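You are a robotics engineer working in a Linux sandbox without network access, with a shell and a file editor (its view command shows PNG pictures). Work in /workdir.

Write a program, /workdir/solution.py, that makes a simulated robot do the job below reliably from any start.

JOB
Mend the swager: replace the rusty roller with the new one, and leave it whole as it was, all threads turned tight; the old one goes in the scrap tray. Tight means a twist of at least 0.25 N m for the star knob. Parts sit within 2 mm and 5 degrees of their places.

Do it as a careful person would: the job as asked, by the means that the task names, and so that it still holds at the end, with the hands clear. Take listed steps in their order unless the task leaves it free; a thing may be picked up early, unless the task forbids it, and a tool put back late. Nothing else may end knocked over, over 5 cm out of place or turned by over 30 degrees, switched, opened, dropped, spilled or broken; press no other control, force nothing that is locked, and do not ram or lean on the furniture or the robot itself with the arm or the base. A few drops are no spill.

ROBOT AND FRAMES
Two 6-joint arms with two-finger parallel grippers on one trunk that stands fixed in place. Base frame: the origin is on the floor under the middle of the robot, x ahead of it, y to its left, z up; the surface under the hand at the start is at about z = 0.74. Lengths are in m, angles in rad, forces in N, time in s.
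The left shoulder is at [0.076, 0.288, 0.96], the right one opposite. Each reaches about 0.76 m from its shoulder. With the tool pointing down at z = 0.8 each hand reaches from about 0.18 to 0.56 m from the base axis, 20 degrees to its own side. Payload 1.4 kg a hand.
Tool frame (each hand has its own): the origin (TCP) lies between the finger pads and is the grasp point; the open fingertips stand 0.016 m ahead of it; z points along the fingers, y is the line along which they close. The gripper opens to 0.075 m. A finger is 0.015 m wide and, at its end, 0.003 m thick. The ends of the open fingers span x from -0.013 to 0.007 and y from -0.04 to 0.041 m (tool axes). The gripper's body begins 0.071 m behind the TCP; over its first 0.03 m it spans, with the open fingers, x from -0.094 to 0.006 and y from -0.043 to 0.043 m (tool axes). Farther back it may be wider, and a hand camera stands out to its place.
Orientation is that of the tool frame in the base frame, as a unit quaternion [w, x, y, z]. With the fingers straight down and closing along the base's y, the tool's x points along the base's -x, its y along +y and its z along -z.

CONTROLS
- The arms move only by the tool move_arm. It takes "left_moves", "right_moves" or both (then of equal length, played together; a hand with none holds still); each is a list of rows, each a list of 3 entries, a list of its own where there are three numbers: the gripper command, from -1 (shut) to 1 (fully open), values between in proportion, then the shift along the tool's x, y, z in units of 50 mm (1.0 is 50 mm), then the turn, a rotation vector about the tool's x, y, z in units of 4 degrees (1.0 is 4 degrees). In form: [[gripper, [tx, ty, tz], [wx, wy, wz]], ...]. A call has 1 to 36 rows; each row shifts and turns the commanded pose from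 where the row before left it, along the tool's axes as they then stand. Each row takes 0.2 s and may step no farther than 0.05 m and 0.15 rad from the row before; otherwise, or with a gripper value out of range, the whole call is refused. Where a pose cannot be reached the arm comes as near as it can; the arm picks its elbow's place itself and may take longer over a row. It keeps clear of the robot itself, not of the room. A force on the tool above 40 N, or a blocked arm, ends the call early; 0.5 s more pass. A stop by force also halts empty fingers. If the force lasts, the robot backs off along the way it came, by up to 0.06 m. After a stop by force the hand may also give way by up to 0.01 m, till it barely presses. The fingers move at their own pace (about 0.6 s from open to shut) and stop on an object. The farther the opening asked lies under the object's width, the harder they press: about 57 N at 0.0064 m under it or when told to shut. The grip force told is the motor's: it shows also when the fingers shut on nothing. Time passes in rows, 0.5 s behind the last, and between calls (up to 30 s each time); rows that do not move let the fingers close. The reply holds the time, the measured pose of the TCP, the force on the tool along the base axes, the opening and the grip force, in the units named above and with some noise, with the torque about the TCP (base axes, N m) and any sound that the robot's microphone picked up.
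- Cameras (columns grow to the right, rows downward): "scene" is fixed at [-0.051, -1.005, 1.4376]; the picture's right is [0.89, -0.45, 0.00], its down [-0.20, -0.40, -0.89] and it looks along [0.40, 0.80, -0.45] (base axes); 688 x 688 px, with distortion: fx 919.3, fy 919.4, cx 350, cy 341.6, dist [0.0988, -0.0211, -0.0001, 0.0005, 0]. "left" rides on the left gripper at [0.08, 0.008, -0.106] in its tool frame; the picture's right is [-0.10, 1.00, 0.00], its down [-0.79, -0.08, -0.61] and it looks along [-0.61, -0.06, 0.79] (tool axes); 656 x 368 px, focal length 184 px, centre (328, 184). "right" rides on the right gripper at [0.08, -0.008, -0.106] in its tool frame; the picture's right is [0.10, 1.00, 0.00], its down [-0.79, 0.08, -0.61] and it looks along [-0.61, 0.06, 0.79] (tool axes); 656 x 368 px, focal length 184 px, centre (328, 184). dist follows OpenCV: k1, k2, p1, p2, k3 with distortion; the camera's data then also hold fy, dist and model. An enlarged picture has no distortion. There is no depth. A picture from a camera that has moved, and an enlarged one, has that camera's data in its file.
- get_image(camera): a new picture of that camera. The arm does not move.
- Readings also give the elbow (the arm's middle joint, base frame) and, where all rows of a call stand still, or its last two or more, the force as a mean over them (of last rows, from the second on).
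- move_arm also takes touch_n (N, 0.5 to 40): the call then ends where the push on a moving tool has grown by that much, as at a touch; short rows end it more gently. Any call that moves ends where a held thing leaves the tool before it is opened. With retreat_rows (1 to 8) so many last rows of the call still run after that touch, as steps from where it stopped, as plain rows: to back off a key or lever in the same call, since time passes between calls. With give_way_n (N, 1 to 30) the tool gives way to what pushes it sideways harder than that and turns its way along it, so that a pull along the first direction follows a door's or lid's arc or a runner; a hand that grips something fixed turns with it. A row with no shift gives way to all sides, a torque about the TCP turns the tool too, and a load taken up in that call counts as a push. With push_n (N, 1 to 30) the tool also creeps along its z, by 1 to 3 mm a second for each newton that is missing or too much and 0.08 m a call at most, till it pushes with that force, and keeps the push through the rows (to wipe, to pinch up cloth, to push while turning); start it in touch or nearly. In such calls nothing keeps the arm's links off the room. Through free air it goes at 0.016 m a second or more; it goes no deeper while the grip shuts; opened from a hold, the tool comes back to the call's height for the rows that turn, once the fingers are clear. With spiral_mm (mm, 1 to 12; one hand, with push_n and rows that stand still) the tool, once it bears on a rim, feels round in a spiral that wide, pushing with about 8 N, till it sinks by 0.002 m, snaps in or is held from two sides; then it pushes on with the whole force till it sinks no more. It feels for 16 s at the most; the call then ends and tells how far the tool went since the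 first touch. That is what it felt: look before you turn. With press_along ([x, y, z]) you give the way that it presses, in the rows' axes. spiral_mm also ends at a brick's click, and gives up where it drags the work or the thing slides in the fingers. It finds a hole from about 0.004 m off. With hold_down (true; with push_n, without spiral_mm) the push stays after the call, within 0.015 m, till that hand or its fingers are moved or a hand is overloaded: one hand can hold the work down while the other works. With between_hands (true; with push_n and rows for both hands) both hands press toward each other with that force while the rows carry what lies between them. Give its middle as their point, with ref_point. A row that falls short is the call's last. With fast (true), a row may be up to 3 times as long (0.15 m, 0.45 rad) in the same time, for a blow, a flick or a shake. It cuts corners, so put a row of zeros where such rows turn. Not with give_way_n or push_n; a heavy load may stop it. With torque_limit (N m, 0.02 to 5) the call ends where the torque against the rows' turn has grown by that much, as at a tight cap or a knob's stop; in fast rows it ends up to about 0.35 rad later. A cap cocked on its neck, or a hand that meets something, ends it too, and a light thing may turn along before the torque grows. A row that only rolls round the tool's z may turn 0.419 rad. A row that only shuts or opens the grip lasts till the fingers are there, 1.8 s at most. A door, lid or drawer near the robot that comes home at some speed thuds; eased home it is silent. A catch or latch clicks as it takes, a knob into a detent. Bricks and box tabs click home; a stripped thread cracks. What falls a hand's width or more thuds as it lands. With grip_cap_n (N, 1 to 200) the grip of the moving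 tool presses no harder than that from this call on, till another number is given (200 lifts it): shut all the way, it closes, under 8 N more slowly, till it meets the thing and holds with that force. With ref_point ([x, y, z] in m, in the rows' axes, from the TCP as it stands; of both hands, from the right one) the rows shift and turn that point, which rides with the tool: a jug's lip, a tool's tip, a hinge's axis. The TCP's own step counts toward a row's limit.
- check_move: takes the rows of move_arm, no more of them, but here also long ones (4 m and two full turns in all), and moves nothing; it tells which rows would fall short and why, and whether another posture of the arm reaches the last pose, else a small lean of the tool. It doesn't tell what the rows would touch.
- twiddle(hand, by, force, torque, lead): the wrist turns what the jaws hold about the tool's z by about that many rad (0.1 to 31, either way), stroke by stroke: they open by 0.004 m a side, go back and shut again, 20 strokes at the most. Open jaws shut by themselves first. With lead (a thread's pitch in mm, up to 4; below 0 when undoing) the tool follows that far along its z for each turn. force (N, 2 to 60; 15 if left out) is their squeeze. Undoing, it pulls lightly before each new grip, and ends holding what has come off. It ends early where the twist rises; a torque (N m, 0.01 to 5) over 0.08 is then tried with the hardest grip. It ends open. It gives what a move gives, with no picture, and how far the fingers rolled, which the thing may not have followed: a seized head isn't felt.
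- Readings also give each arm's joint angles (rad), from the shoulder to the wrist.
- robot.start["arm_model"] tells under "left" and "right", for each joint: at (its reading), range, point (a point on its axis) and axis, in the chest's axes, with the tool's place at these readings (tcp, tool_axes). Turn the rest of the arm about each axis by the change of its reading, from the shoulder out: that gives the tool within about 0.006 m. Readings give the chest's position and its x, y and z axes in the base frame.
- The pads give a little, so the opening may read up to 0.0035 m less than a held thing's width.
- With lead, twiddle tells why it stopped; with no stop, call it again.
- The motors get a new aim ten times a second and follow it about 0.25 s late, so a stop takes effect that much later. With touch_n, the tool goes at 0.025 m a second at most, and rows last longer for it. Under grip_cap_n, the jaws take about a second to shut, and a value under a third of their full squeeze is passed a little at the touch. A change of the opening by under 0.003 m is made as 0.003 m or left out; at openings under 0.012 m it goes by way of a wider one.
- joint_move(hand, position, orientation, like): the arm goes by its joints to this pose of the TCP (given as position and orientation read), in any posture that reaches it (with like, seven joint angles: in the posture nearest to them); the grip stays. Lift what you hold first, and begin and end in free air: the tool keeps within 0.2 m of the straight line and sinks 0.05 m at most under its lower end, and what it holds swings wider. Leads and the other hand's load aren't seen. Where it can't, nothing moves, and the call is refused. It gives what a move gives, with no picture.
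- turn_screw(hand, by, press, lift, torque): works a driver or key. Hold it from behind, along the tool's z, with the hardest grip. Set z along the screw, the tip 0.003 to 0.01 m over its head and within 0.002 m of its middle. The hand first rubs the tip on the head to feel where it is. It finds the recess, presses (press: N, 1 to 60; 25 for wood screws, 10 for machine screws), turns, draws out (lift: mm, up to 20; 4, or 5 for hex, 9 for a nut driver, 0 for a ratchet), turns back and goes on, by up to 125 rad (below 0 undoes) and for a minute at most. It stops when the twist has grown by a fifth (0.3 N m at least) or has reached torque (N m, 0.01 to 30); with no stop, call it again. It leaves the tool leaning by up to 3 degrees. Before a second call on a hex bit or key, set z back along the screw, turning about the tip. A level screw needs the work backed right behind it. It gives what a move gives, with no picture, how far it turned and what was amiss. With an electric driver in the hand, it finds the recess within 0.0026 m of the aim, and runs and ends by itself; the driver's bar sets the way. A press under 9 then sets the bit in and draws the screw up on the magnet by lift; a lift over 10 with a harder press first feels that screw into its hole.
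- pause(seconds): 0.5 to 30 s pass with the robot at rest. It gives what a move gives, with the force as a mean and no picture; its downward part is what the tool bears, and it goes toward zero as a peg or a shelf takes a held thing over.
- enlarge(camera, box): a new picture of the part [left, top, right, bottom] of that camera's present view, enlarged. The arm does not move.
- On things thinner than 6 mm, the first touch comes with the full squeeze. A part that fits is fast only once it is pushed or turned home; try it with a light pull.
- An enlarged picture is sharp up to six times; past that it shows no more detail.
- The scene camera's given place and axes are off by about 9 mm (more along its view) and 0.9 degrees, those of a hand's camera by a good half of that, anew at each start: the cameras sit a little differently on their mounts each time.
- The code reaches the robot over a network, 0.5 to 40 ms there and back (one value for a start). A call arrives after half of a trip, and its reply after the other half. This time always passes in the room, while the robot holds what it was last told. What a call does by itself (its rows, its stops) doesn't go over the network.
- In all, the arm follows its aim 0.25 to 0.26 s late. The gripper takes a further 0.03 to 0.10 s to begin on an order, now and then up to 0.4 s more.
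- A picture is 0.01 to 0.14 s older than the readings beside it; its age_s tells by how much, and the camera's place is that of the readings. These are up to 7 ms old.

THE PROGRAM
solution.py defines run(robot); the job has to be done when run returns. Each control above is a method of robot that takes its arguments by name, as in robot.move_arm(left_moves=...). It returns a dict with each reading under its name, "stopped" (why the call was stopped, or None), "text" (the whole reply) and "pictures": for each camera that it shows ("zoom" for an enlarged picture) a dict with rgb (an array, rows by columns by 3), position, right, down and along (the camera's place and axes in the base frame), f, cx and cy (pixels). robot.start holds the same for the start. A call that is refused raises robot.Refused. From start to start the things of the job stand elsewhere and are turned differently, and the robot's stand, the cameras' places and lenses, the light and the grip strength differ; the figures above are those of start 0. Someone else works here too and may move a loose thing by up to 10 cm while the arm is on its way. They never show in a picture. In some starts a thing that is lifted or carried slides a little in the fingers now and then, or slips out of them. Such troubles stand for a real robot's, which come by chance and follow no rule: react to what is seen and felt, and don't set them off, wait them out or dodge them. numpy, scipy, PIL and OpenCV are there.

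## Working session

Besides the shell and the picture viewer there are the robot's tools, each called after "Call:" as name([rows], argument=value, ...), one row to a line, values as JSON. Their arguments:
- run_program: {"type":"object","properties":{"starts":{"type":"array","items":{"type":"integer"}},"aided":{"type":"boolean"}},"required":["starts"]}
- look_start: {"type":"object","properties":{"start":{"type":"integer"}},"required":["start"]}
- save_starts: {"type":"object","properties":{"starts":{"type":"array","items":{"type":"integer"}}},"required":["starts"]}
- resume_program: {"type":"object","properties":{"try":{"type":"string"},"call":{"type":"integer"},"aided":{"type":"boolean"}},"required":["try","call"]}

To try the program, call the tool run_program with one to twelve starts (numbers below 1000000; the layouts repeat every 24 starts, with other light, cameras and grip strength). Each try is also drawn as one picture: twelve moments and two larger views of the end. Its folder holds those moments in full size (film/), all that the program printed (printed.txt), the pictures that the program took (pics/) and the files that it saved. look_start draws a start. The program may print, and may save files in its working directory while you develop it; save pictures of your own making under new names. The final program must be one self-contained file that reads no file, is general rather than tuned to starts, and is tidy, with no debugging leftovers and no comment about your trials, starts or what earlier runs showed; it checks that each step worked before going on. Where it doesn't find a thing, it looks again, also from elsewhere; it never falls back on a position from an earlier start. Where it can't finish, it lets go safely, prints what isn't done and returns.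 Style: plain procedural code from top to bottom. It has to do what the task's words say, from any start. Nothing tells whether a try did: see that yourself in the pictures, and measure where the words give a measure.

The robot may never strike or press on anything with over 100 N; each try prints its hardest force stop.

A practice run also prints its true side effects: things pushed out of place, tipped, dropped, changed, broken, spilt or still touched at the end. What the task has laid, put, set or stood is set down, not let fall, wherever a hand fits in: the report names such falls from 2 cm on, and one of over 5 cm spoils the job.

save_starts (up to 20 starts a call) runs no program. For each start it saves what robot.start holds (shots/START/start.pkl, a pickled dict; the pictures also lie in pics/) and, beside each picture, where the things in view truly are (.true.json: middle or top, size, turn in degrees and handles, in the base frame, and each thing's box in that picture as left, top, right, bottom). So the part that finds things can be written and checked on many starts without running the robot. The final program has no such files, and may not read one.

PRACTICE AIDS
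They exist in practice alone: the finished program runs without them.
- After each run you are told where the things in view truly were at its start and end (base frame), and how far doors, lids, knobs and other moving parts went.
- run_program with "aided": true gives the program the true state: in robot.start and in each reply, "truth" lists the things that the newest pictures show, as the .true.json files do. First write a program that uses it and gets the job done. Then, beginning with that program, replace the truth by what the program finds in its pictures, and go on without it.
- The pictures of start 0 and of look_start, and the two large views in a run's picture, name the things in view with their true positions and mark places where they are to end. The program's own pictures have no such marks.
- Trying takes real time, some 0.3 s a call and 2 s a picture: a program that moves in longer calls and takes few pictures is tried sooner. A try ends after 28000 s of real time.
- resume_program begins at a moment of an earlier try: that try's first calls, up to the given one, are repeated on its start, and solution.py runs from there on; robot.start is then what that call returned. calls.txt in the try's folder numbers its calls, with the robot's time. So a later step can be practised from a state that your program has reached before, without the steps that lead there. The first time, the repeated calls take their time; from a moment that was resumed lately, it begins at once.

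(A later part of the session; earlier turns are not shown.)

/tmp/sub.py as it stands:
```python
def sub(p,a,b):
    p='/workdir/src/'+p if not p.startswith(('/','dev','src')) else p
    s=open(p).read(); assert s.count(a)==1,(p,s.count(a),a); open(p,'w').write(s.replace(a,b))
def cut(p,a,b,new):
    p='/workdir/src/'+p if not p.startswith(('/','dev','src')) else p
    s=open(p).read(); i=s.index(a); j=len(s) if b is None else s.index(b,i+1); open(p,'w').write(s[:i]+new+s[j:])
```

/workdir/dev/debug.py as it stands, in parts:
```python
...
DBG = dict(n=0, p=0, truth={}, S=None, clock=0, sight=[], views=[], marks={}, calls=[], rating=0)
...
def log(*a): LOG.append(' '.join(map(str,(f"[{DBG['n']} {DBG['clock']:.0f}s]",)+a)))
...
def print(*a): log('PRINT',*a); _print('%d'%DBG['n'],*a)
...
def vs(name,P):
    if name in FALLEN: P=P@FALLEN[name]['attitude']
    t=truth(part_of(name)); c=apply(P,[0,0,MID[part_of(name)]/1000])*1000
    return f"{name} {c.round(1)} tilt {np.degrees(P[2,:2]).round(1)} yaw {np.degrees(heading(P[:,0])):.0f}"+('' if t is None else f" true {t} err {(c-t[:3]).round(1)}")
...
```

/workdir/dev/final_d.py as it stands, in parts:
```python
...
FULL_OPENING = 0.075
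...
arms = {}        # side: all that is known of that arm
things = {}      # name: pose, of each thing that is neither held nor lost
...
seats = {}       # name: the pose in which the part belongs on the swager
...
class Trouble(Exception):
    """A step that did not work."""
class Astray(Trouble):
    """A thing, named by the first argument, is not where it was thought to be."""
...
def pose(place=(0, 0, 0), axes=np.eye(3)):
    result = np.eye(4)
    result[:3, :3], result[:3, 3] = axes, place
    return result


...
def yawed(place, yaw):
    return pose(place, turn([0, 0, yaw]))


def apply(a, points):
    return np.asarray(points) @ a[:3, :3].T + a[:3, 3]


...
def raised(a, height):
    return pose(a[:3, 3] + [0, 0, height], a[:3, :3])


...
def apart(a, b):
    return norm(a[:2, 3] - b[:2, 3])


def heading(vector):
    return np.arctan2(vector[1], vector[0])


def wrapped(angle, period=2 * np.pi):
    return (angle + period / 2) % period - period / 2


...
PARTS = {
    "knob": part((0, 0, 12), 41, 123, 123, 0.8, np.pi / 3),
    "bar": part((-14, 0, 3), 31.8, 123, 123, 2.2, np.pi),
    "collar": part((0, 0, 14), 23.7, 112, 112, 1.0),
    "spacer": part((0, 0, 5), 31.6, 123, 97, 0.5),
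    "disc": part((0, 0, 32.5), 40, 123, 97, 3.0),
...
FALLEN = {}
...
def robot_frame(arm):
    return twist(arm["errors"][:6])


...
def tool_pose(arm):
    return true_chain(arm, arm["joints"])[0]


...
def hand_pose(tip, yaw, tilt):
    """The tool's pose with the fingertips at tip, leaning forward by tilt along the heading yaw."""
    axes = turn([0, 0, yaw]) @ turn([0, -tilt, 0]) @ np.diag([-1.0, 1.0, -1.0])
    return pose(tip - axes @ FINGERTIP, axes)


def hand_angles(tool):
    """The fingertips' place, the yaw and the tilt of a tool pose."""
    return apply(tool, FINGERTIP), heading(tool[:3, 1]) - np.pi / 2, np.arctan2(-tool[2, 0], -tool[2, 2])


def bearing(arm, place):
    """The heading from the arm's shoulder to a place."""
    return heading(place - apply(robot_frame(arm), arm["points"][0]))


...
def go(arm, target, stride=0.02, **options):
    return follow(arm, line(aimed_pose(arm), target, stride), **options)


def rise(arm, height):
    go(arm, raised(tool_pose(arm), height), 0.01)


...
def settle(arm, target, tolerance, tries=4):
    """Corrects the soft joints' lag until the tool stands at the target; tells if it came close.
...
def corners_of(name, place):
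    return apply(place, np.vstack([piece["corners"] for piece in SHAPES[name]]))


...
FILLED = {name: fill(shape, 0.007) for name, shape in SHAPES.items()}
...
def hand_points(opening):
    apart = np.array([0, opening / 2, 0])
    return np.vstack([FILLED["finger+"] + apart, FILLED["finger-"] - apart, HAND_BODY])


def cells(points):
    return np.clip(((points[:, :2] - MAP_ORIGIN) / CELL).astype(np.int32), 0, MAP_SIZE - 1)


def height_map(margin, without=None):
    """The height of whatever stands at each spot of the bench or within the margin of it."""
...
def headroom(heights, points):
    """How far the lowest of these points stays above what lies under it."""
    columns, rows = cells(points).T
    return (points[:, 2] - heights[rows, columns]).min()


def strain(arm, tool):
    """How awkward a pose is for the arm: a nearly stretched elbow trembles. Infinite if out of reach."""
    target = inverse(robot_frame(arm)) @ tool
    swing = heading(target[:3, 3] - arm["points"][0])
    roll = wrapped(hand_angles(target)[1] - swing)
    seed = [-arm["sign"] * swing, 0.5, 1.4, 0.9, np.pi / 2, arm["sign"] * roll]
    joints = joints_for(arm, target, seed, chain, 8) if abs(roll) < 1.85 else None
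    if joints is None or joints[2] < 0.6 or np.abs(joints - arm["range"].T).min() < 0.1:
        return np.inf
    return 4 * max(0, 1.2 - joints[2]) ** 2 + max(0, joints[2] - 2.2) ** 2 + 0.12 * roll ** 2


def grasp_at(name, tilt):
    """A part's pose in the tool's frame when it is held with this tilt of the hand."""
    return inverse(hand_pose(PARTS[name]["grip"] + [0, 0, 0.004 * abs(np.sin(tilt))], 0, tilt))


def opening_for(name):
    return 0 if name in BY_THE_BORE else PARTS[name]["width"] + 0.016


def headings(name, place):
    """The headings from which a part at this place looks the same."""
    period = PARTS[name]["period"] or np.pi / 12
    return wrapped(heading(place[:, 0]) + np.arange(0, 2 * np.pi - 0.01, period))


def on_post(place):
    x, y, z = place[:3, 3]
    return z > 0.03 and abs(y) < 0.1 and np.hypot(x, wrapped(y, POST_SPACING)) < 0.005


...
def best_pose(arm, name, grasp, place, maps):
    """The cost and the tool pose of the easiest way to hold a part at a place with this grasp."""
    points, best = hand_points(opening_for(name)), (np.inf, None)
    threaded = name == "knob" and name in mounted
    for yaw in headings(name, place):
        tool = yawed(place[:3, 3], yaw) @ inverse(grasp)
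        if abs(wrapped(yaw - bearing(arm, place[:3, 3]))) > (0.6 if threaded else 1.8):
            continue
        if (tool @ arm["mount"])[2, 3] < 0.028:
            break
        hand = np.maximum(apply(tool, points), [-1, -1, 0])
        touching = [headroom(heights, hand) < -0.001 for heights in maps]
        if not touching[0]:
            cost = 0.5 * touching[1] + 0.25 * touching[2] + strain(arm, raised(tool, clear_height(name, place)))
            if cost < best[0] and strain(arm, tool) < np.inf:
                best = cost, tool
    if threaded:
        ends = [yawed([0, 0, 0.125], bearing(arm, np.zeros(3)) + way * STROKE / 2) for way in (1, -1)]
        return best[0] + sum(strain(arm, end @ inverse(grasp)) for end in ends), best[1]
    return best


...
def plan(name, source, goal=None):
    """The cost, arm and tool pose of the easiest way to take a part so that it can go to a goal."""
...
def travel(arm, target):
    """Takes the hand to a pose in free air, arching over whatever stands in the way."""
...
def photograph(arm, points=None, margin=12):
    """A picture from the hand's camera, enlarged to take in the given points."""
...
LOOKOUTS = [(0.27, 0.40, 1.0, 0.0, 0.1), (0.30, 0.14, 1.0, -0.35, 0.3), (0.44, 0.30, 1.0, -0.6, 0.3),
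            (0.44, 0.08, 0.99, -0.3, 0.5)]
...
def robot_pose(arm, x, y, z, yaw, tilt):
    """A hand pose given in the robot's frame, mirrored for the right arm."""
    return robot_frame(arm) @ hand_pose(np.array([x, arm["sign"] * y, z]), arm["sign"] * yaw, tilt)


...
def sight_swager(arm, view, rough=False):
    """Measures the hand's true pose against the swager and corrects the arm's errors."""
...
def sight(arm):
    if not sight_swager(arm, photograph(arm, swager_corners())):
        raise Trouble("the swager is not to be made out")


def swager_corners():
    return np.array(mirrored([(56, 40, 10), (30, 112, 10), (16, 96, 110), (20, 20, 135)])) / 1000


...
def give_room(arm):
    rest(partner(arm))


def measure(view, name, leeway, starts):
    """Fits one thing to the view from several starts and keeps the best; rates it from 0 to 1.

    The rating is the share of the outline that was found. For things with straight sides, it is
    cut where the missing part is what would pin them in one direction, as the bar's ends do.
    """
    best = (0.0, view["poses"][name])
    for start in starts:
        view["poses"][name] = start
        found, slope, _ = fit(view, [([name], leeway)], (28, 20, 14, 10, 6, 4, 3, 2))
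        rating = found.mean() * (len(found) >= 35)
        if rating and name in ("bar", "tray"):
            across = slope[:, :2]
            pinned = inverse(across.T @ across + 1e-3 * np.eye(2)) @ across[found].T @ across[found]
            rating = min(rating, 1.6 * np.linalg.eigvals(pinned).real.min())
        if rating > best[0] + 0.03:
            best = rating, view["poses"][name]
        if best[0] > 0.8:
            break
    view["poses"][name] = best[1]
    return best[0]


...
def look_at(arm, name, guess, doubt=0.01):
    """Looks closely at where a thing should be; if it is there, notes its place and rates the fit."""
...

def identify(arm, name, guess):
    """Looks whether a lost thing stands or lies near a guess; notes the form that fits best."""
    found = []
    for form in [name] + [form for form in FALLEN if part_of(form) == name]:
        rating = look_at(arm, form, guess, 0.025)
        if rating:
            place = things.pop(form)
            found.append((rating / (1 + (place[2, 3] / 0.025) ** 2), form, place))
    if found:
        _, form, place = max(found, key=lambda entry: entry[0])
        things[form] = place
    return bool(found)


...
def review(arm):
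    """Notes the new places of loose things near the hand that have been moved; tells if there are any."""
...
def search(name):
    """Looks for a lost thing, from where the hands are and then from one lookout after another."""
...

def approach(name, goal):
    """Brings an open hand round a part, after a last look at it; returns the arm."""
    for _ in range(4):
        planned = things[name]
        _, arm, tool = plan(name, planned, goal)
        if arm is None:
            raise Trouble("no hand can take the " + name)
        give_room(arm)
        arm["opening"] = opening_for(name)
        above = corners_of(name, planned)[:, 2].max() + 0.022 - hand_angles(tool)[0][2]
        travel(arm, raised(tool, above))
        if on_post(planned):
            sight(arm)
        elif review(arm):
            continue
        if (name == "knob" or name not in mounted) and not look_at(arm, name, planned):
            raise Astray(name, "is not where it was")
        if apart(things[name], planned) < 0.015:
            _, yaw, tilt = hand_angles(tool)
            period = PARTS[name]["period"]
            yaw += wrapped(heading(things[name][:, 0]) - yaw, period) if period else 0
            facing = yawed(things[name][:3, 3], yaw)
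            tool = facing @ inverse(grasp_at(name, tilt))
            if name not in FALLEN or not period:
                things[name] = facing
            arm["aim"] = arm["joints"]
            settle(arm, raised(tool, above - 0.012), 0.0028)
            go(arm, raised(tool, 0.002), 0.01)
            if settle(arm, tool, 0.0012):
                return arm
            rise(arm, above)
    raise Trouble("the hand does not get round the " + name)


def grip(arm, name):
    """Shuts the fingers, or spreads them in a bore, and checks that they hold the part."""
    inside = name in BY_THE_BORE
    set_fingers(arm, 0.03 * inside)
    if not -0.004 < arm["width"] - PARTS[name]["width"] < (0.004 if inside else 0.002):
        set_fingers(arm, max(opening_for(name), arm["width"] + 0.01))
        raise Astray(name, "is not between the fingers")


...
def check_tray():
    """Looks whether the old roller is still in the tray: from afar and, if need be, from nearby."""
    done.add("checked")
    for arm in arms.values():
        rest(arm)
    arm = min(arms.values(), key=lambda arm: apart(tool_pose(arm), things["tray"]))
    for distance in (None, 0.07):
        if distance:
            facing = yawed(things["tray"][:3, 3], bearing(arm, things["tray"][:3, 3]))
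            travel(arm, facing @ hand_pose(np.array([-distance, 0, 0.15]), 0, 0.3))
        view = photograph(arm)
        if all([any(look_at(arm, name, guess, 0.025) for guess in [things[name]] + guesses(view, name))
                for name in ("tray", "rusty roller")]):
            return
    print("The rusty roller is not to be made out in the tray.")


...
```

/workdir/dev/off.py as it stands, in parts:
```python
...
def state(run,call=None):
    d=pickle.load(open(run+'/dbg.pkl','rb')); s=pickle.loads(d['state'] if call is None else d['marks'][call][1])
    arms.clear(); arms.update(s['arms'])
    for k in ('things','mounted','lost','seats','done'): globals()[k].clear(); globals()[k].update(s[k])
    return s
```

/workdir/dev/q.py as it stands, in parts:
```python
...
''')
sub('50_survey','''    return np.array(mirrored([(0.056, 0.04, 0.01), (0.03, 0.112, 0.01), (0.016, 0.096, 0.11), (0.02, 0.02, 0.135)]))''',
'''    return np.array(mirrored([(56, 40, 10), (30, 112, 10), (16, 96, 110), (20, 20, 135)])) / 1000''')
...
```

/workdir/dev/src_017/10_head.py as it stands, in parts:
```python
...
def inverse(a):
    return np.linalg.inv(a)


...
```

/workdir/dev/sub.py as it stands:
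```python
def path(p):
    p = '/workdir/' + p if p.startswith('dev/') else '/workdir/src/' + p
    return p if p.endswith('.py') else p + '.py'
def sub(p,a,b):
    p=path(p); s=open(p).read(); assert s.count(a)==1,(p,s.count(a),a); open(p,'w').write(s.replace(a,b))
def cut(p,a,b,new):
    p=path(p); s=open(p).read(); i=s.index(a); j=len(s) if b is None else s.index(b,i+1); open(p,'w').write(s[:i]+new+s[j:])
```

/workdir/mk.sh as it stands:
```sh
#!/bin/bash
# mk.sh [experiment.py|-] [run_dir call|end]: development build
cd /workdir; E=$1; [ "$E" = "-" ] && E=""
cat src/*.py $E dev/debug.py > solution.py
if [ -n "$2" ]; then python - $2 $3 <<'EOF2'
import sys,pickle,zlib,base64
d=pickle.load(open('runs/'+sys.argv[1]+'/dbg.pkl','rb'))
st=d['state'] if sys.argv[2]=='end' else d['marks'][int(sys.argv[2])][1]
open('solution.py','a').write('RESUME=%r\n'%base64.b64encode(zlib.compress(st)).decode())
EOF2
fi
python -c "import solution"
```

```bash
cd /workdir && grep -h "REVIEW\|not where" runs/*/log.txt runs/*/printed.txt | cut -c1-80 | sed 's/^\[[^]]*\]//; s/^[0-9]* //' | sort | uniq -c | sort -rn | head; grep -l "REVIEW" runs/*/log.txt | head -20; 
python - <<'EOF'
import glob,re,numpy as np
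# error of the first sighting of the new roller, over the aided runs
E=[]
for f in sorted(glob.glob('/workdir/runs/*/log.txt')):
    if int(f.split('/')[-2][:3])<25: continue
    L=open(f).read().split('\n')
    for i,l in enumerate(L):
        if '== search new roller' in l:
            for m in L[i+1:i+8]:
                g=re.search(r'look_at (\S+) .*new roller .*err \[([^\]]*)\]',m)
                if g and float(g.group(1))>0: E.append((f.split('/')[-2],np.array(g.group(2).split(),float))); break
            break
a=np.array([e for _,e in E]); print(len(a),'mean',a.mean(0).round(1),'sd',a.std(0).round(1),'max',np.abs(a).max(0))
EOF
cat > dev/t_map.py <<'EOF'
from off import *
import sys,time
from multiprocessing import Pool
state('/workdir/runs/059_start416',230)
keep={k:things[k] for k in ('base','black roller','far collar')}
def one(a):
    S,x,y=a
    for arm in arms.values():
        arm['errors']=np.zeros(24); arm['errors'][:3]=[-S[0],-S[1],-.74]
    things.clear(); things.update(keep)
    P=pose([x,y,0.001])
    h=height_map(0); c,r=cells(apply(P,FILLED['new roller'])).T
    if h[r,c].max()>0: return '#'
    things['new roller']=P
    c=plan('new roller',P)[0]
    return 'X' if c==np.inf else '.' if c<1.5 else 'o'
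if __name__=='__main__':
    xs=np.arange(0.2,-0.201,-0.0125); ys=np.arange(0.3,-0.201,-0.0125)
    Ss=[(.43,-.1),(.43,0),(.43,.1),(.48,-.1),(.48,0),(.48,.1)]
    with Pool() as p:
        M=[np.array(p.map(one,[(S,x,y) for x in xs for y in ys])).reshape(len(xs),len(ys)) for S in Ss]
    for k in (0,3):
        print('      '+'   '.join(str(S).ljust(len(ys)) for S in Ss[k:k+3]))
        for i,x in enumerate(xs): print('%5.0f '%(x*1000)+'   '.join(''.join(m[i]) for m in M[k:k+3]))
EOF
nproc; cd dev && time OMP_NUM_THREADS=1 OPENBLAS_NUM_THREADS=1 python t_map.py
```

```text
     29 REVIEW changed
      3 The disc is not where it was.
      3 PRINT The disc is not where it was.
      2 ASTRAY The knob is not where it was.
      2 ASTRAY The disc is not where it was.
      1 The upturned disc is not where it was.
      1 The bar is not where it was.
      1 PRINT The upturned disc is not where it was.
runs/017_start0/log.txt
runs/017_start1/log.txt
runs/017_start13/log.txt
runs/017_start2/log.txt
runs/017_start5/log.txt
runs/017_start8/log.txt
runs/022_start3/log.txt
runs/023_start10/log.txt
runs/024_start18/log.txt
runs/028_start24/log.txt
runs/028_start38/log.txt
runs/028_start43/log.txt
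runs/028_start44/log.txt
runs/028_start47/log.txt
runs/029_start50/log.txt
runs/029_start58/log.txt
runs/029_start59/log.txt
runs/055_start42/log.txt
runs/055_start44/log.txt
39 mean [-3.1  5.  -6.2] sd [ 7.3 11.2  3.8] max [23.3 28.4 12.7]
2
      (0.43, -0.1)                                (0.43, 0)                                   (0.43, 0.1)                              
  200 .........................................   .........................................   .........................................
  188 .........................................   .........................................   .........................................
  175 .........................................   .........................................   .........................................
  162 .........................................   .........................................   .........................................
  150 .........................................   .........................................   .........................................
  137 .........................................   .........................................   .........................................
  125 .........................................   .........................................   .........................................
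  112 .........................................   .........................................   .........................................
  100 .........................................   .........................................   .........................................
   87 .........................................   ........................o................   .........................................
   75 ...................###########...........   ...................###########...........   ...................###########...........
   62 ................#################........   ................#################........   ................#################........
   50 ............#########################....   ............#########################....   ............#########################....
   37 ............#########################....   ............#########################....   ............#########################....
   25 ...........###########################...   ...........###########################...   ...........###########################...
   12 ...........###########################...   ...........###########################...   ...........###########################...
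   -0 ...........###########################...   ...........###########################...   ...........###########################...
  -13 ...........###########################...   ...........###########################...   ...........###########################...
  -25 ...........###########################...   ...........###########################...   ...........###########################...
  -38 ............#########################....   ............#########################....   ............#########################....
  -50 ............#########################....   ............#########################....   ............#########################....
  -63 ................#################........   ................#################........   ................#################........
  -75 ...................###########...........   ...................###########...........   ...................###########...........
  -88 .........................................   .........................................   .........................................
 -100 .........................................   .........................................   .........................................
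 -113 .........................................   .........................................   .........................................
 -125 .........................................   .........................................   .........................................
 -138 .........................................   .........................................   .........................................
 -150 .........................................   .........................................   .........................................
 -163 .........................................   .........................................   .........................................
 -175 .........................................   .........................................   .........................................
 -188 .........................................   .........................................   .........................................
 -200 ........................................o   o........................................   XXXXooooo................................
      (0.48, -0.1)                                (0.48, 0)                                   (0.48, 0.1)                              
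  200 .............ooXXXXXXoooo................   ....................oXXXoooooo...........   .........................oooXXoooo.......
  188 ................oXooooooo................   ......................oooooo.............   ........................ooXXXXoo.........
  175 ..................ooooo..................   .......................oooo..............   ...........................ooooo.........
  162 ...................ooo...................   .......................ooo...............   ............................o............
  150 .....................oo..................   .........................................   ..........................ooo............
  137 .....................oo..................   .........................................   .........................................
  125 .........................................   .........................................   .........................................
  112 .........................................   .........................................   .........................................
  100 ......................o..................   .........................o...............   .........................................
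   87 ........................o................   ........................X................   ..............................oo.........
   75 ...................###########...........   ...................###########...........   ...................###########.oo........
   62 ................#################........   ................#################........   ................#################........
   50 ............#########################....   ............#########################....   ............#########################....
   37 ............#########################....   ............#########################....   ............#########################....
   25 ...........###########################...   ...........###########################...   ...........###########################...
   12 ...........###########################...   ...........###########################...   ...........###########################...
   -0 ...........###########################...   ...........###########################...   ...........###########################...
  -13 ...........###########################...   ...........###########################...   ...........###########################...
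  -25 ...........###########################...   ...........###########################...   ...........###########################...
  -38 ............#########################....   ............#########################....   ............#########################....
  -50 ............#########################....   ............#########################....   ............#########################....
  -63 ................#################........   ................#################........   ................#################........
  -75 ...................###########...........   ...................###########...........   ...................###########...........
  -88 .........................................   .........................................   .........................................
 -100 .........................................   .........................................   .........................................
 -113 .........................................   .........................................   .........................................
 -125 .........................................   .........................................   .........................................
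 -138 .........................................   .........................................   .........................................
 -150 .........................................   .........................................   .........................................
 -163 .........................................   .........................................   .........................................
 -175 .........................................   .........................................   .........................................
 -188 .........................................   .........................................   .........................................
 -200 .........................................   .........................................   .........................................
real	3m58.665s
user	7m22.521s
sys	0m7.862s
```

```bash
cd /workdir/dev && python - <<'EOF'
from off import *
state('/workdir/runs/059_start416',230)
P=things['new roller']; print(P[:3,3]*1000)
for tag,p in (('as seen',P[:3,3]),('z fixed',[*P[:2,3],0]),('xy fixed',[.111,.038,P[2,3]]),('all true',[.111,.038,0]),('z -2',[.111,.038,-.002]),('z -4',[.111,.038,-.004]),('x 100 z -2',[.100,.038,-.002])):
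    Q=pose(p); things['new roller']=Q
    c,arm,tool=plan('new roller',Q)
    print(tag,round(c,2),arm and arm['side'],None if tool is None else np.degrees(hand_angles(tool)[1:]).round(0), 'to goal',round(plan('new roller',Q,seats['new roller'])[0],2))
EOF
grep -h -B1 -A3 "REVIEW" /workdir/runs/02[89]*/log.txt /workdir/runs/055*/log.txt | grep -B1 "REVIEW" | cut -c1-170 | head -50
```

```text
[95.5  40.39 -8.9 ]
as seen 0.6 right [ 0. 23.] to goal 0.61
z fixed 0.6 right [ 0. 23.] to goal 0.62
xy fixed 0.63 left [-45.  40.] to goal 0.63
all true 0.52 left [-45.  34.] to goal 0.52
z -2 0.63 left [-45.  40.] to goal 0.63
z -4 0.63 left [-45.  40.] to goal 0.63
x 100 z -2 0.64 right [ 0. 29.] to goal 0.66
[267 420s] look_at 0.96 0.96 spacer [-42.7 414.8   7.2] tilt [0. 0.] yaw 58 true [-40, 413, 7, -36, 0] err [-2.7  1.8  0.2]
[267 420s] REVIEW changed
--
[230 391s] look_at 0.97 0.97 disc [-33.1 306.1  21.8] tilt [0. 0.] yaw 8 true [-32, 308, 21, -118, 0] err [-1.1 -1.9  0.8]
[230 391s] REVIEW changed
--
[397 546s] look_at 0.97 0.98 knob [-184.5  277.4   11.3] tilt [0. 0.] yaw 158 true [-186, 272, 14, -112, 0] err [ 1.5  5.4 -2.7]
[397 546s] REVIEW changed
--
[186 317s] look_at 0.93 0.94 new roller [ 35.  226.7  11. ] tilt [0. 0.] yaw 151 true [36, 222, 12, -158, 0] err [-1.   4.7 -1. ]
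[186 317s] REVIEW changed
--
[274 431s] look_at 0.97 0.97 disc [-106.2  256.7   21. ] tilt [0. 0.] yaw 52 true [-102, 255, 21, -121, 0] err [-4.2  1.7  0. ]
[274 431s] REVIEW changed
--
[334 479s] look_at 0.67 0.74 collar [-66.3 286.7  17.4] tilt [0. 0.] yaw 7 true [-65, 282, 16, -64, 0] err [-1.3  4.7  1.4]
[334 479s] REVIEW changed
--
[234 382s] look_at 0.97 0.97 new roller [-51.2 301.6  11.3] tilt [0. 0.] yaw 135 true [-50, 297, 12, 140, 0] err [-1.2  4.6 -0.7]
[234 382s] REVIEW changed
--
[233 382s] look_at 0.98 0.99 new roller [148.8  13.8   8.4] tilt [0. 0.] yaw 64 true [150, 13, 12, 58, 0] err [-1.2  0.8 -3.6]
[233 382s] REVIEW changed
--
[295 451s] look_at 0.53 0.54 disc [-158.3  -79.3   30.2] tilt [0. 0.] yaw 106 true [-157, -61, 22, 124, 180] err [ -1.3 -18.3   8.2]
[295 451s] REVIEW changed
--
[188 318s] look_at 0.96 0.96 new roller [ 35.2 225.8  10.7] tilt [0. 0.] yaw 144 true [36, 222, 12, -158, 0] err [-0.8  3.8 -1.3]
[188 318s] REVIEW changed
--
[327 503s] look_at 0.95 0.97 disc [-105.7  317.6   22.2] tilt [0. 0.] yaw 104 true [-105, 317, 21, -104, 0] err [-0.7  0.6  1.2]
[327 503s] REVIEW changed
```

```bash
cd /workdir/dev && python - <<'EOF'
from off import *
state('/workdir/runs/059_start416',230)
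P=things['new roller'].copy(); print(P[:3,3]*1000, np.degrees(heading(P[:,0])))
for tag,p in (('as seen',P[:3,3]),('z fixed',[*P[:2,3],0]),('xy fixed',[.111,.038,P[2,3]]),('all true',[.111,.038,0])):
    row=[]
    for dy in (0,3,6,9,12):
        Q=yawed(p,heading(P[:,0])+np.radians(dy)); things['new roller']=Q
        c,arm,tool=plan('new roller',Q)
        row.append('inf' if arm is None else '%.2f %s %s'%(c,arm['side'][0],np.degrees(hand_angles(tool)[1:]).round(0)))
    print(tag,row)
EOF
```

```text
[95.5  40.39 -8.9 ] 126.16927283469217
as seen ['inf', '1.13 r [-6. 23.]', '0.61 r [-3. 23.]', '0.60 r [ 0. 23.]', '1.09 r [ 3. 23.]']
z fixed ['1.08 r [ 6. 23.]', '1.14 r [-6. 23.]', '0.62 r [-3. 23.]', '0.60 r [ 0. 23.]', '0.64 r [ 3. 29.]']
xy fixed ['0.71 l [-39.  34.]', '0.82 l [-51.  34.]', '0.77 l [-48.  34.]', '0.63 l [-45.  40.]', '0.73 l [-42.  34.]']
all true ['0.69 r [81. 34.]', '0.78 r [84. 34.]', '0.55 l [-48.  34.]', '0.51 l [-45.  34.]', '0.63 l [-42.  40.]']
```

```bash
cd /workdir/dev && python - <<'EOF'
from sub import *
sub('35_plan','''or np.pi / 12
''','''or np.pi / 24
''')
sub('35_plan','''def strain(arm, tool):''','''def touches(heights, name, tool):
    """Whether the hand, open for a part, would touch anything but the bench in this pose."""
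    hand = apply(tool, hand_points(opening_for(name)))
    return headroom(heights, np.maximum(hand, [-1, -1, 0])) < -0.001


def strain(arm, tool):''')
sub('35_plan','''    points, best = hand_points(opening_for(name)), (np.inf, None)
    threaded = name == "knob" and name in mounted
''','''    best, threaded = (np.inf, None), name == "knob" and name in mounted
''')
sub('35_plan','''        hand = np.maximum(apply(tool, points), [-1, -1, 0])
        touching = [headroom(heights, hand) < -0.001 for heights in maps]
''','''        touching = [touches(heights, name, tool) for heights in maps]
''')
sub('50_survey','''def measure(view, name, leeway, starts):''','''def nearest_arm(place):
    return min(arms.values(), key=lambda arm: apart(robot_pose(arm, *LOOKOUTS[0]), place))


def hover(arm, place):
    """Brings a hand to where its camera has a close view of a place on the bench."""
    give_room(arm)
    facing = yawed([*place[:2, 3], 0], bearing(arm, place[:3, 3]))
    travel(arm, facing @ hand_pose(np.array([-0.07, 0, 0.16]), 0, 0.3))


def measure(view, name, leeway, starts):''')
sub('50_survey','''def identify(arm, name, guess):''','''def look_again(name):
    """Measures a loose part from close by, since a look from afar can be two centimetres off."""
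    arm = nearest_arm(things[name])
    hover(arm, things[name])
    sight_swager(arm, photograph(arm, swager_corners()))
    if not look_at(arm, name, things[name], 0.025):
        raise Astray(name, "is not where it was")


def identify(arm, name, guess):''')
cut('60_parts','def approach(name, goal):','def grip(arm, name):','''def approach(name, goal):
    """Brings an open hand round a part, after a last look at it; returns the arm."""
    for _ in range(4):
        _, arm, tool = plan(name, things[name], goal)
        if arm is None and name not in mounted:
            look_again(name)
            _, arm, tool = plan(name, things[name], goal)
        if arm is None:
            raise Trouble("no hand can take the " + name)
        give_room(arm)
        planned, arm["opening"] = things[name], opening_for(name)
        above = corners_of(name, planned)[:, 2].max() + 0.022 - hand_angles(tool)[0][2]
        travel(arm, raised(tool, above))
        if on_post(planned):
            sight(arm)
        elif review(arm):
            continue
        if (name == "knob" or name not in mounted) and not look_at(arm, name, planned):
            raise Astray(name, "is not where it was")
        _, yaw, tilt = hand_angles(tool)
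        period = PARTS[name]["period"]
        yaw += wrapped(heading(things[name][:, 0]) - yaw, period) if period else 0
        facing = yawed(things[name][:3, 3], yaw)
        tool = facing @ inverse(grasp_at(name, tilt))
        if apart(facing, planned) > 0.015 or touches(height_map(0, name), name, tool):
            continue
        if name not in FALLEN or not period:
            things[name] = facing
        arm["aim"] = arm["joints"]
        settle(arm, raised(tool, above - 0.012), 0.0028)
        go(arm, raised(tool, 0.002), 0.01)
        if settle(arm, tool, 0.0012):
            return arm
        rise(arm, above)
    raise Trouble("the hand does not get round the " + name)


''')
sub('90_run','''    arm = min(arms.values(), key=lambda arm: apart(tool_pose(arm), things["tray"]))
    for distance in (None, 0.07):
        if distance:
            facing = yawed(things["tray"][:3, 3], bearing(arm, things["tray"][:3, 3]))
            travel(arm, facing @ hand_pose(np.array([-distance, 0, 0.15]), 0, 0.3))
''','''    arm = nearest_arm(things["tray"])
    for nearby in (False, True):
        if nearby:
            hover(arm, things["tray"])
''')
EOF
python - <<'EOF'
from off import *
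import time
state('/workdir/runs/059_start416',230)
t=time.time(); c,arm,tool=plan('new roller',things['new roller'],seats['new roller']); print(c,arm['side'],np.degrees(hand_angles(tool)[1:]),time.time()-t)
# is the hover pose within reach, and clear, everywhere a loose part may be?
for S in [(.43,-.1),(.48,0),(.48,.1)]:
    for a in arms.values(): a['errors']=np.zeros(24); a['errors'][:3]=[-S[0],-S[1],-.74]
    print(S)
    for X in np.arange(.68,.2,-.04):
        row=''
        for Y in np.arange(.55,-.551,-.025):
            P=pose([X-S[0],Y-S[1],0]); a=nearest_arm(P)
            T=yawed([*P[:2,3],0],bearing(a,P[:3,3]))@hand_pose(np.array([-.07,0,.16]),0,.3)
            s=strain(a,T); row+='X' if s==np.inf else 'o' if s>1 else '.'
        print('%.2f'%X,row)
EOF
```

```text
0.6202170781833528 right [-1.33 22.92] 0.15225958824157715
(0.43, -0.1)
0.68 XXXXXXXXXXXXXXXXXXXXXXXXXXXXXXXXXXXXXXXXXXXXX
0.64 XXXXXXo.......oXXXXXXXXXXXXXXXo.......oXXXXXX
0.60 X...................XXXXX...................X
0.56 .............................................
0.52 .............................................
0.48 .............................................
0.44 .............................................
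0.40 .............................................
0.36 .............................................
0.32 .............................................
0.28 .............................................
0.24 .............................................
(0.48, 0)
0.68 XXXXXXXXXXXXXXXXXXXXXXXXXXXXXXXXXXXXXXXXXXXXX
0.64 XXXXXXo.......oXXXXXXXXXXXXXXXo.......oXXXXXX
0.60 X...................XXXXX...................X
0.56 .............................................
0.52 .............................................
0.48 .............................................
0.44 .............................................
0.40 .............................................
0.36 .............................................
0.32 .............................................
0.28 .............................................
0.24 .............................................
(0.48, 0.1)
0.68 XXXXXXXXXXXXXXXXXXXXXXXXXXXXXXXXXXXXXXXXXXXXX
0.64 XXXXXXo.......oXXXXXXXXXXXXXXXo.......oXXXXXX
0.60 X...................XXXXX...................X
0.56 .............................................
0.52 .............................................
0.48 .............................................
0.44 .............................................
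0.40 .............................................
0.36 .............................................
0.32 .............................................
0.28 .............................................
0.24 .............................................
```

```bash
cd /workdir/dev && python - <<'EOF'
from sub import *
cut('50_survey','def hover(arm, place):','def measure(','''def hover(arm, place):
    """Brings an open hand to where its camera has a close view of a place on the bench."""
    give_room(arm)
    arm["opening"] = FULL_OPENING
    short = max(0.07, apart(robot_frame(arm) @ pose(arm["points"][0]), place) - 0.47)
    facing = yawed([*place[:2, 3], 0], bearing(arm, place[:3, 3]))
    travel(arm, facing @ hand_pose(np.array([-short, 0, 0.16]), 0, 0.3))


''')
open('x_again.py','w').write('''

_plan = plan
def plan(name, source, goal=None):
    """Pretends once per part that a part on the bench has no grasp, so that the close look is exercised."""
    import sys
    if sys._getframe(1).f_code.co_name == 'approach' and name not in mounted and ('again', name) not in DBG:
        DBG[('again', name)] = True
        log('FORCED look again', vs(name, source))
        return np.inf, None, None
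    return _plan(name, source, goal)
''')
EOF
python - <<'EOF'
from off import *
state('/workdir/runs/059_start416',230)
out={}
def travel(arm,T): out['T']=T
def give_room(arm): pass
S=(.48,0)
for a in arms.values(): a['errors']=np.zeros(24); a['errors'][:3]=[-S[0],-S[1],-.74]
for X in np.arange(.72,.18,-.06):
    row=''
    for Y in np.arange(.6,-.601,-.025):
        P=pose([X-S[0],Y-S[1],0]); a=nearest_arm(P); hover(a,P)
        s=strain(a,out['T']); row+='X' if s==np.inf else 'o' if s>1 else '.'
    print('%.2f'%X,row)
EOF
cd /workdir && ./mk.sh dev/x_again.py && echo built
```

```text
builtTraceback (most recent call last):
  File "<stdin>", line 11, in <module>
  File "<string>", line 1101, in hover
  File "<string>", line 1092, in give_room
  File "<string>", line 1084, in rest
  File "<string>", line 721, in travel
  File "<string>", line 434, in follow
  File "<string>", line 399, in send
KeyError: 'robot'
```

Call:
run_program(starts=[416,420,419,400], aided=true)

```text
start 416: the program ran to its end; ended at 902 s after 597 calls; force stops 0; side effects: none; picture: runs/060_start416/film.png
truly, at the start (base frame, m): new roller middle [0.541, -0.062, 0.752], turned 46.0 degrees; black roller middle [0.43, -0.178, 0.792], turned -90.0 degrees; beading disc middle [0.43, -0.1, 0.801], turned -90.0 degrees; ring spacer middle [0.43, -0.1, 0.83], turned -90.0 degrees; bronze collar middle [0.43, -0.022, 0.82], turned -90.0 degrees; bronze collar middle [0.43, -0.178, 0.82], turned -90.0 degrees; bridge bar middle [0.43, -0.1, 0.843], turned -90.0 degrees; star knob middle [0.43, -0.1, 0.862], turned -90.0 degrees; rusty roller middle [0.43, -0.022, 0.792], turned -90.0 degrees; scrap tray top [0.419, -0.374, 0.744], turned -124.0 degrees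; scrap tray middle [0.419, -0.374, 0.752], turned -124.0 degrees
truly, at the end (base frame, m): new roller middle [0.43, -0.022, 0.792], turned 51.0 degrees; black roller middle [0.43, -0.178, 0.792], turned -90.0 degrees; beading disc middle [0.43, -0.1, 0.801], turned -91.0 degrees; ring spacer middle [0.43, -0.1, 0.83], turned -120.0 degrees; bronze collar middle [0.43, -0.022, 0.82], turned -89.0 degrees; bronze collar middle [0.43, -0.178, 0.82], turned -90.0 degrees; bridge bar middle [0.431, -0.101, 0.843], turned -90.0 degrees; star knob middle [0.43, -0.1, 0.862], turned -97.0 degrees; rusty roller middle [0.422, -0.374, 0.756], turned -138.0 degrees; scrap tray top [0.419, -0.374, 0.744], turned -124.0 degrees; scrap tray middle [0.419, -0.374, 0.752], turned -124.0 degrees; purple tea tin middle [0.29, 0.75, 0.773], turned -90.0 degrees; orange tea tin middle [0.375, 0.75, 0.773], turned -90.0 degrees
277 A step failed: the right hand met something on its way.
597 The swager is mended.

start 420: the program ran to its end; ended at 852 s after 582 calls; force stops 0; side effects: none; picture: runs/060_start420/film.png
truly, at the start (base frame, m): new roller middle [0.595, 0.082, 0.752], turned 153.0 degrees; black roller middle [0.48, 0.022, 0.792], turned -90.0 degrees; beading disc middle [0.48, 0.1, 0.801], turned -90.0 degrees; ring spacer middle [0.48, 0.1, 0.83], turned -90.0 degrees; bronze collar middle [0.48, 0.178, 0.82], turned -90.0 degrees; bronze collar middle [0.48, 0.022, 0.82], turned -90.0 degrees; bridge bar middle [0.48, 0.1, 0.843], turned -90.0 degrees; star knob middle [0.48, 0.1, 0.862], turned -90.0 degrees; rusty roller middle [0.48, 0.178, 0.792], turned -90.0 degrees; scrap tray top [0.404, -0.16, 0.744], turned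 -81.0 degrees; scrap tray middle [0.404, -0.16, 0.752], turned -81.0 degrees
truly, at the end (base frame, m): new roller middle [0.48, 0.178, 0.792], turned -163.0 degrees; black roller middle [0.48, 0.022, 0.792], turned -90.0 degrees; beading disc middle [0.48, 0.1, 0.801], turned -90.0 degrees; ring spacer middle [0.48, 0.1, 0.83], turned -91.0 degrees; bronze collar middle [0.48, 0.178, 0.82], turned -90.0 degrees; bronze collar middle [0.48, 0.022, 0.82], turned -90.0 degrees; bridge bar middle [0.48, 0.1, 0.843], turned -90.0 degrees; star knob middle [0.48, 0.1, 0.862], turned 23.0 degrees; rusty roller middle [0.407, -0.166, 0.756], turned -126.0 degrees; scrap tray top [0.403, -0.16, 0.744], turned -81.0 degrees; scrap tray middle [0.403, -0.16, 0.752], turned -81.0 degrees
582 The swager is mended.

start 419: the program ran to its end; ended at 896 s after 590 calls; force stops 0; side effects: none; picture: runs/060_start419/film.png
truly, at the start (base frame, m): new roller middle [0.552, -0.046, 0.752], turned 59.0 degrees; black roller middle [0.43, -0.078, 0.792], turned -90.0 degrees; beading disc middle [0.43, 0.0, 0.801], turned -90.0 degrees; ring spacer middle [0.43, 0.0, 0.83], turned -90.0 degrees; bronze collar middle [0.43, 0.078, 0.82], turned -90.0 degrees; bronze collar middle [0.43, -0.078, 0.82], turned -90.0 degrees; bridge bar middle [0.43, 0.0, 0.843], turned -90.0 degrees; star knob middle [0.43, 0.0, 0.862], turned -90.0 degrees; rusty roller middle [0.43, 0.078, 0.792], turned -90.0 degrees; scrap tray top [0.468, -0.307, 0.744], turned -108.0 degrees; scrap tray middle [0.468, -0.307, 0.752], turned -108.0 degrees
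truly, at the end (base frame, m): new roller middle [0.43, 0.078, 0.792], turned 24.0 degrees; black roller middle [0.43, -0.078, 0.792], turned -90.0 degrees; beading disc middle [0.43, 0.0, 0.801], turned -90.0 degrees; ring spacer middle [0.43, 0.0, 0.83], turned -86.0 degrees; bronze collar middle [0.43, 0.078, 0.82], turned -91.0 degrees; bronze collar middle [0.43, -0.078, 0.82], turned -90.0 degrees; bridge bar middle [0.43, 0.0, 0.843], turned -90.0 degrees; star knob middle [0.43, 0.0, 0.862], turned 141.0 degrees; rusty roller middle [0.472, -0.309, 0.756], turned -161.0 degrees; scrap tray top [0.468, -0.307, 0.744], turned -108.0 degrees; scrap tray middle [0.468, -0.307, 0.752], turned -108.0 degrees
179 The spacer slipped out of the fingers.
284 A step failed: the left hand met something on its way.
436 A step failed: the left hand met something on its way.
590 The swager is mended.

start 400: the program ran to its end; ended at 830 s after 569 calls; force stops 0; side effects: none; picture: runs/060_start400/film.png
truly, at the start (base frame, m): new roller middle [0.605, 0.223, 0.752], turned 51.0 degrees; black roller middle [0.48, 0.022, 0.792], turned -90.0 degrees; beading disc middle [0.48, 0.1, 0.801], turned -90.0 degrees; ring spacer middle [0.48, 0.1, 0.83], turned -90.0 degrees; bronze collar middle [0.48, 0.178, 0.82], turned -90.0 degrees; bronze collar middle [0.48, 0.022, 0.82], turned -90.0 degrees; bridge bar middle [0.48, 0.1, 0.843], turned -90.0 degrees; star knob middle [0.48, 0.1, 0.862], turned -90.0 degrees; rusty roller middle [0.48, 0.178, 0.792], turned -90.0 degrees; scrap tray top [0.372, -0.201, 0.744], turned -78.0 degrees; scrap tray middle [0.372, -0.201, 0.752], turned -78.0 degrees
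truly, at the end (base frame, m): new roller middle [0.48, 0.178, 0.792], turned 41.0 degrees; black roller middle [0.48, 0.022, 0.792], turned -90.0 degrees; beading disc middle [0.48, 0.1, 0.801], turned -83.0 degrees; ring spacer middle [0.48, 0.1, 0.83], turned -75.0 degrees; bronze collar middle [0.48, 0.178, 0.82], turned -90.0 degrees; bronze collar middle [0.48, 0.022, 0.82], turned -90.0 degrees; bridge bar middle [0.48, 0.099, 0.843], turned -90.0 degrees; star knob middle [0.48, 0.1, 0.862], turned 141.0 degrees; rusty roller middle [0.374, -0.203, 0.756], turned -131.0 degrees; scrap tray top [0.372, -0.201, 0.744], turned -78.0 degrees; scrap tray middle [0.372, -0.201, 0.752], turned -78.0 degrees
569 The swager is mended.
```

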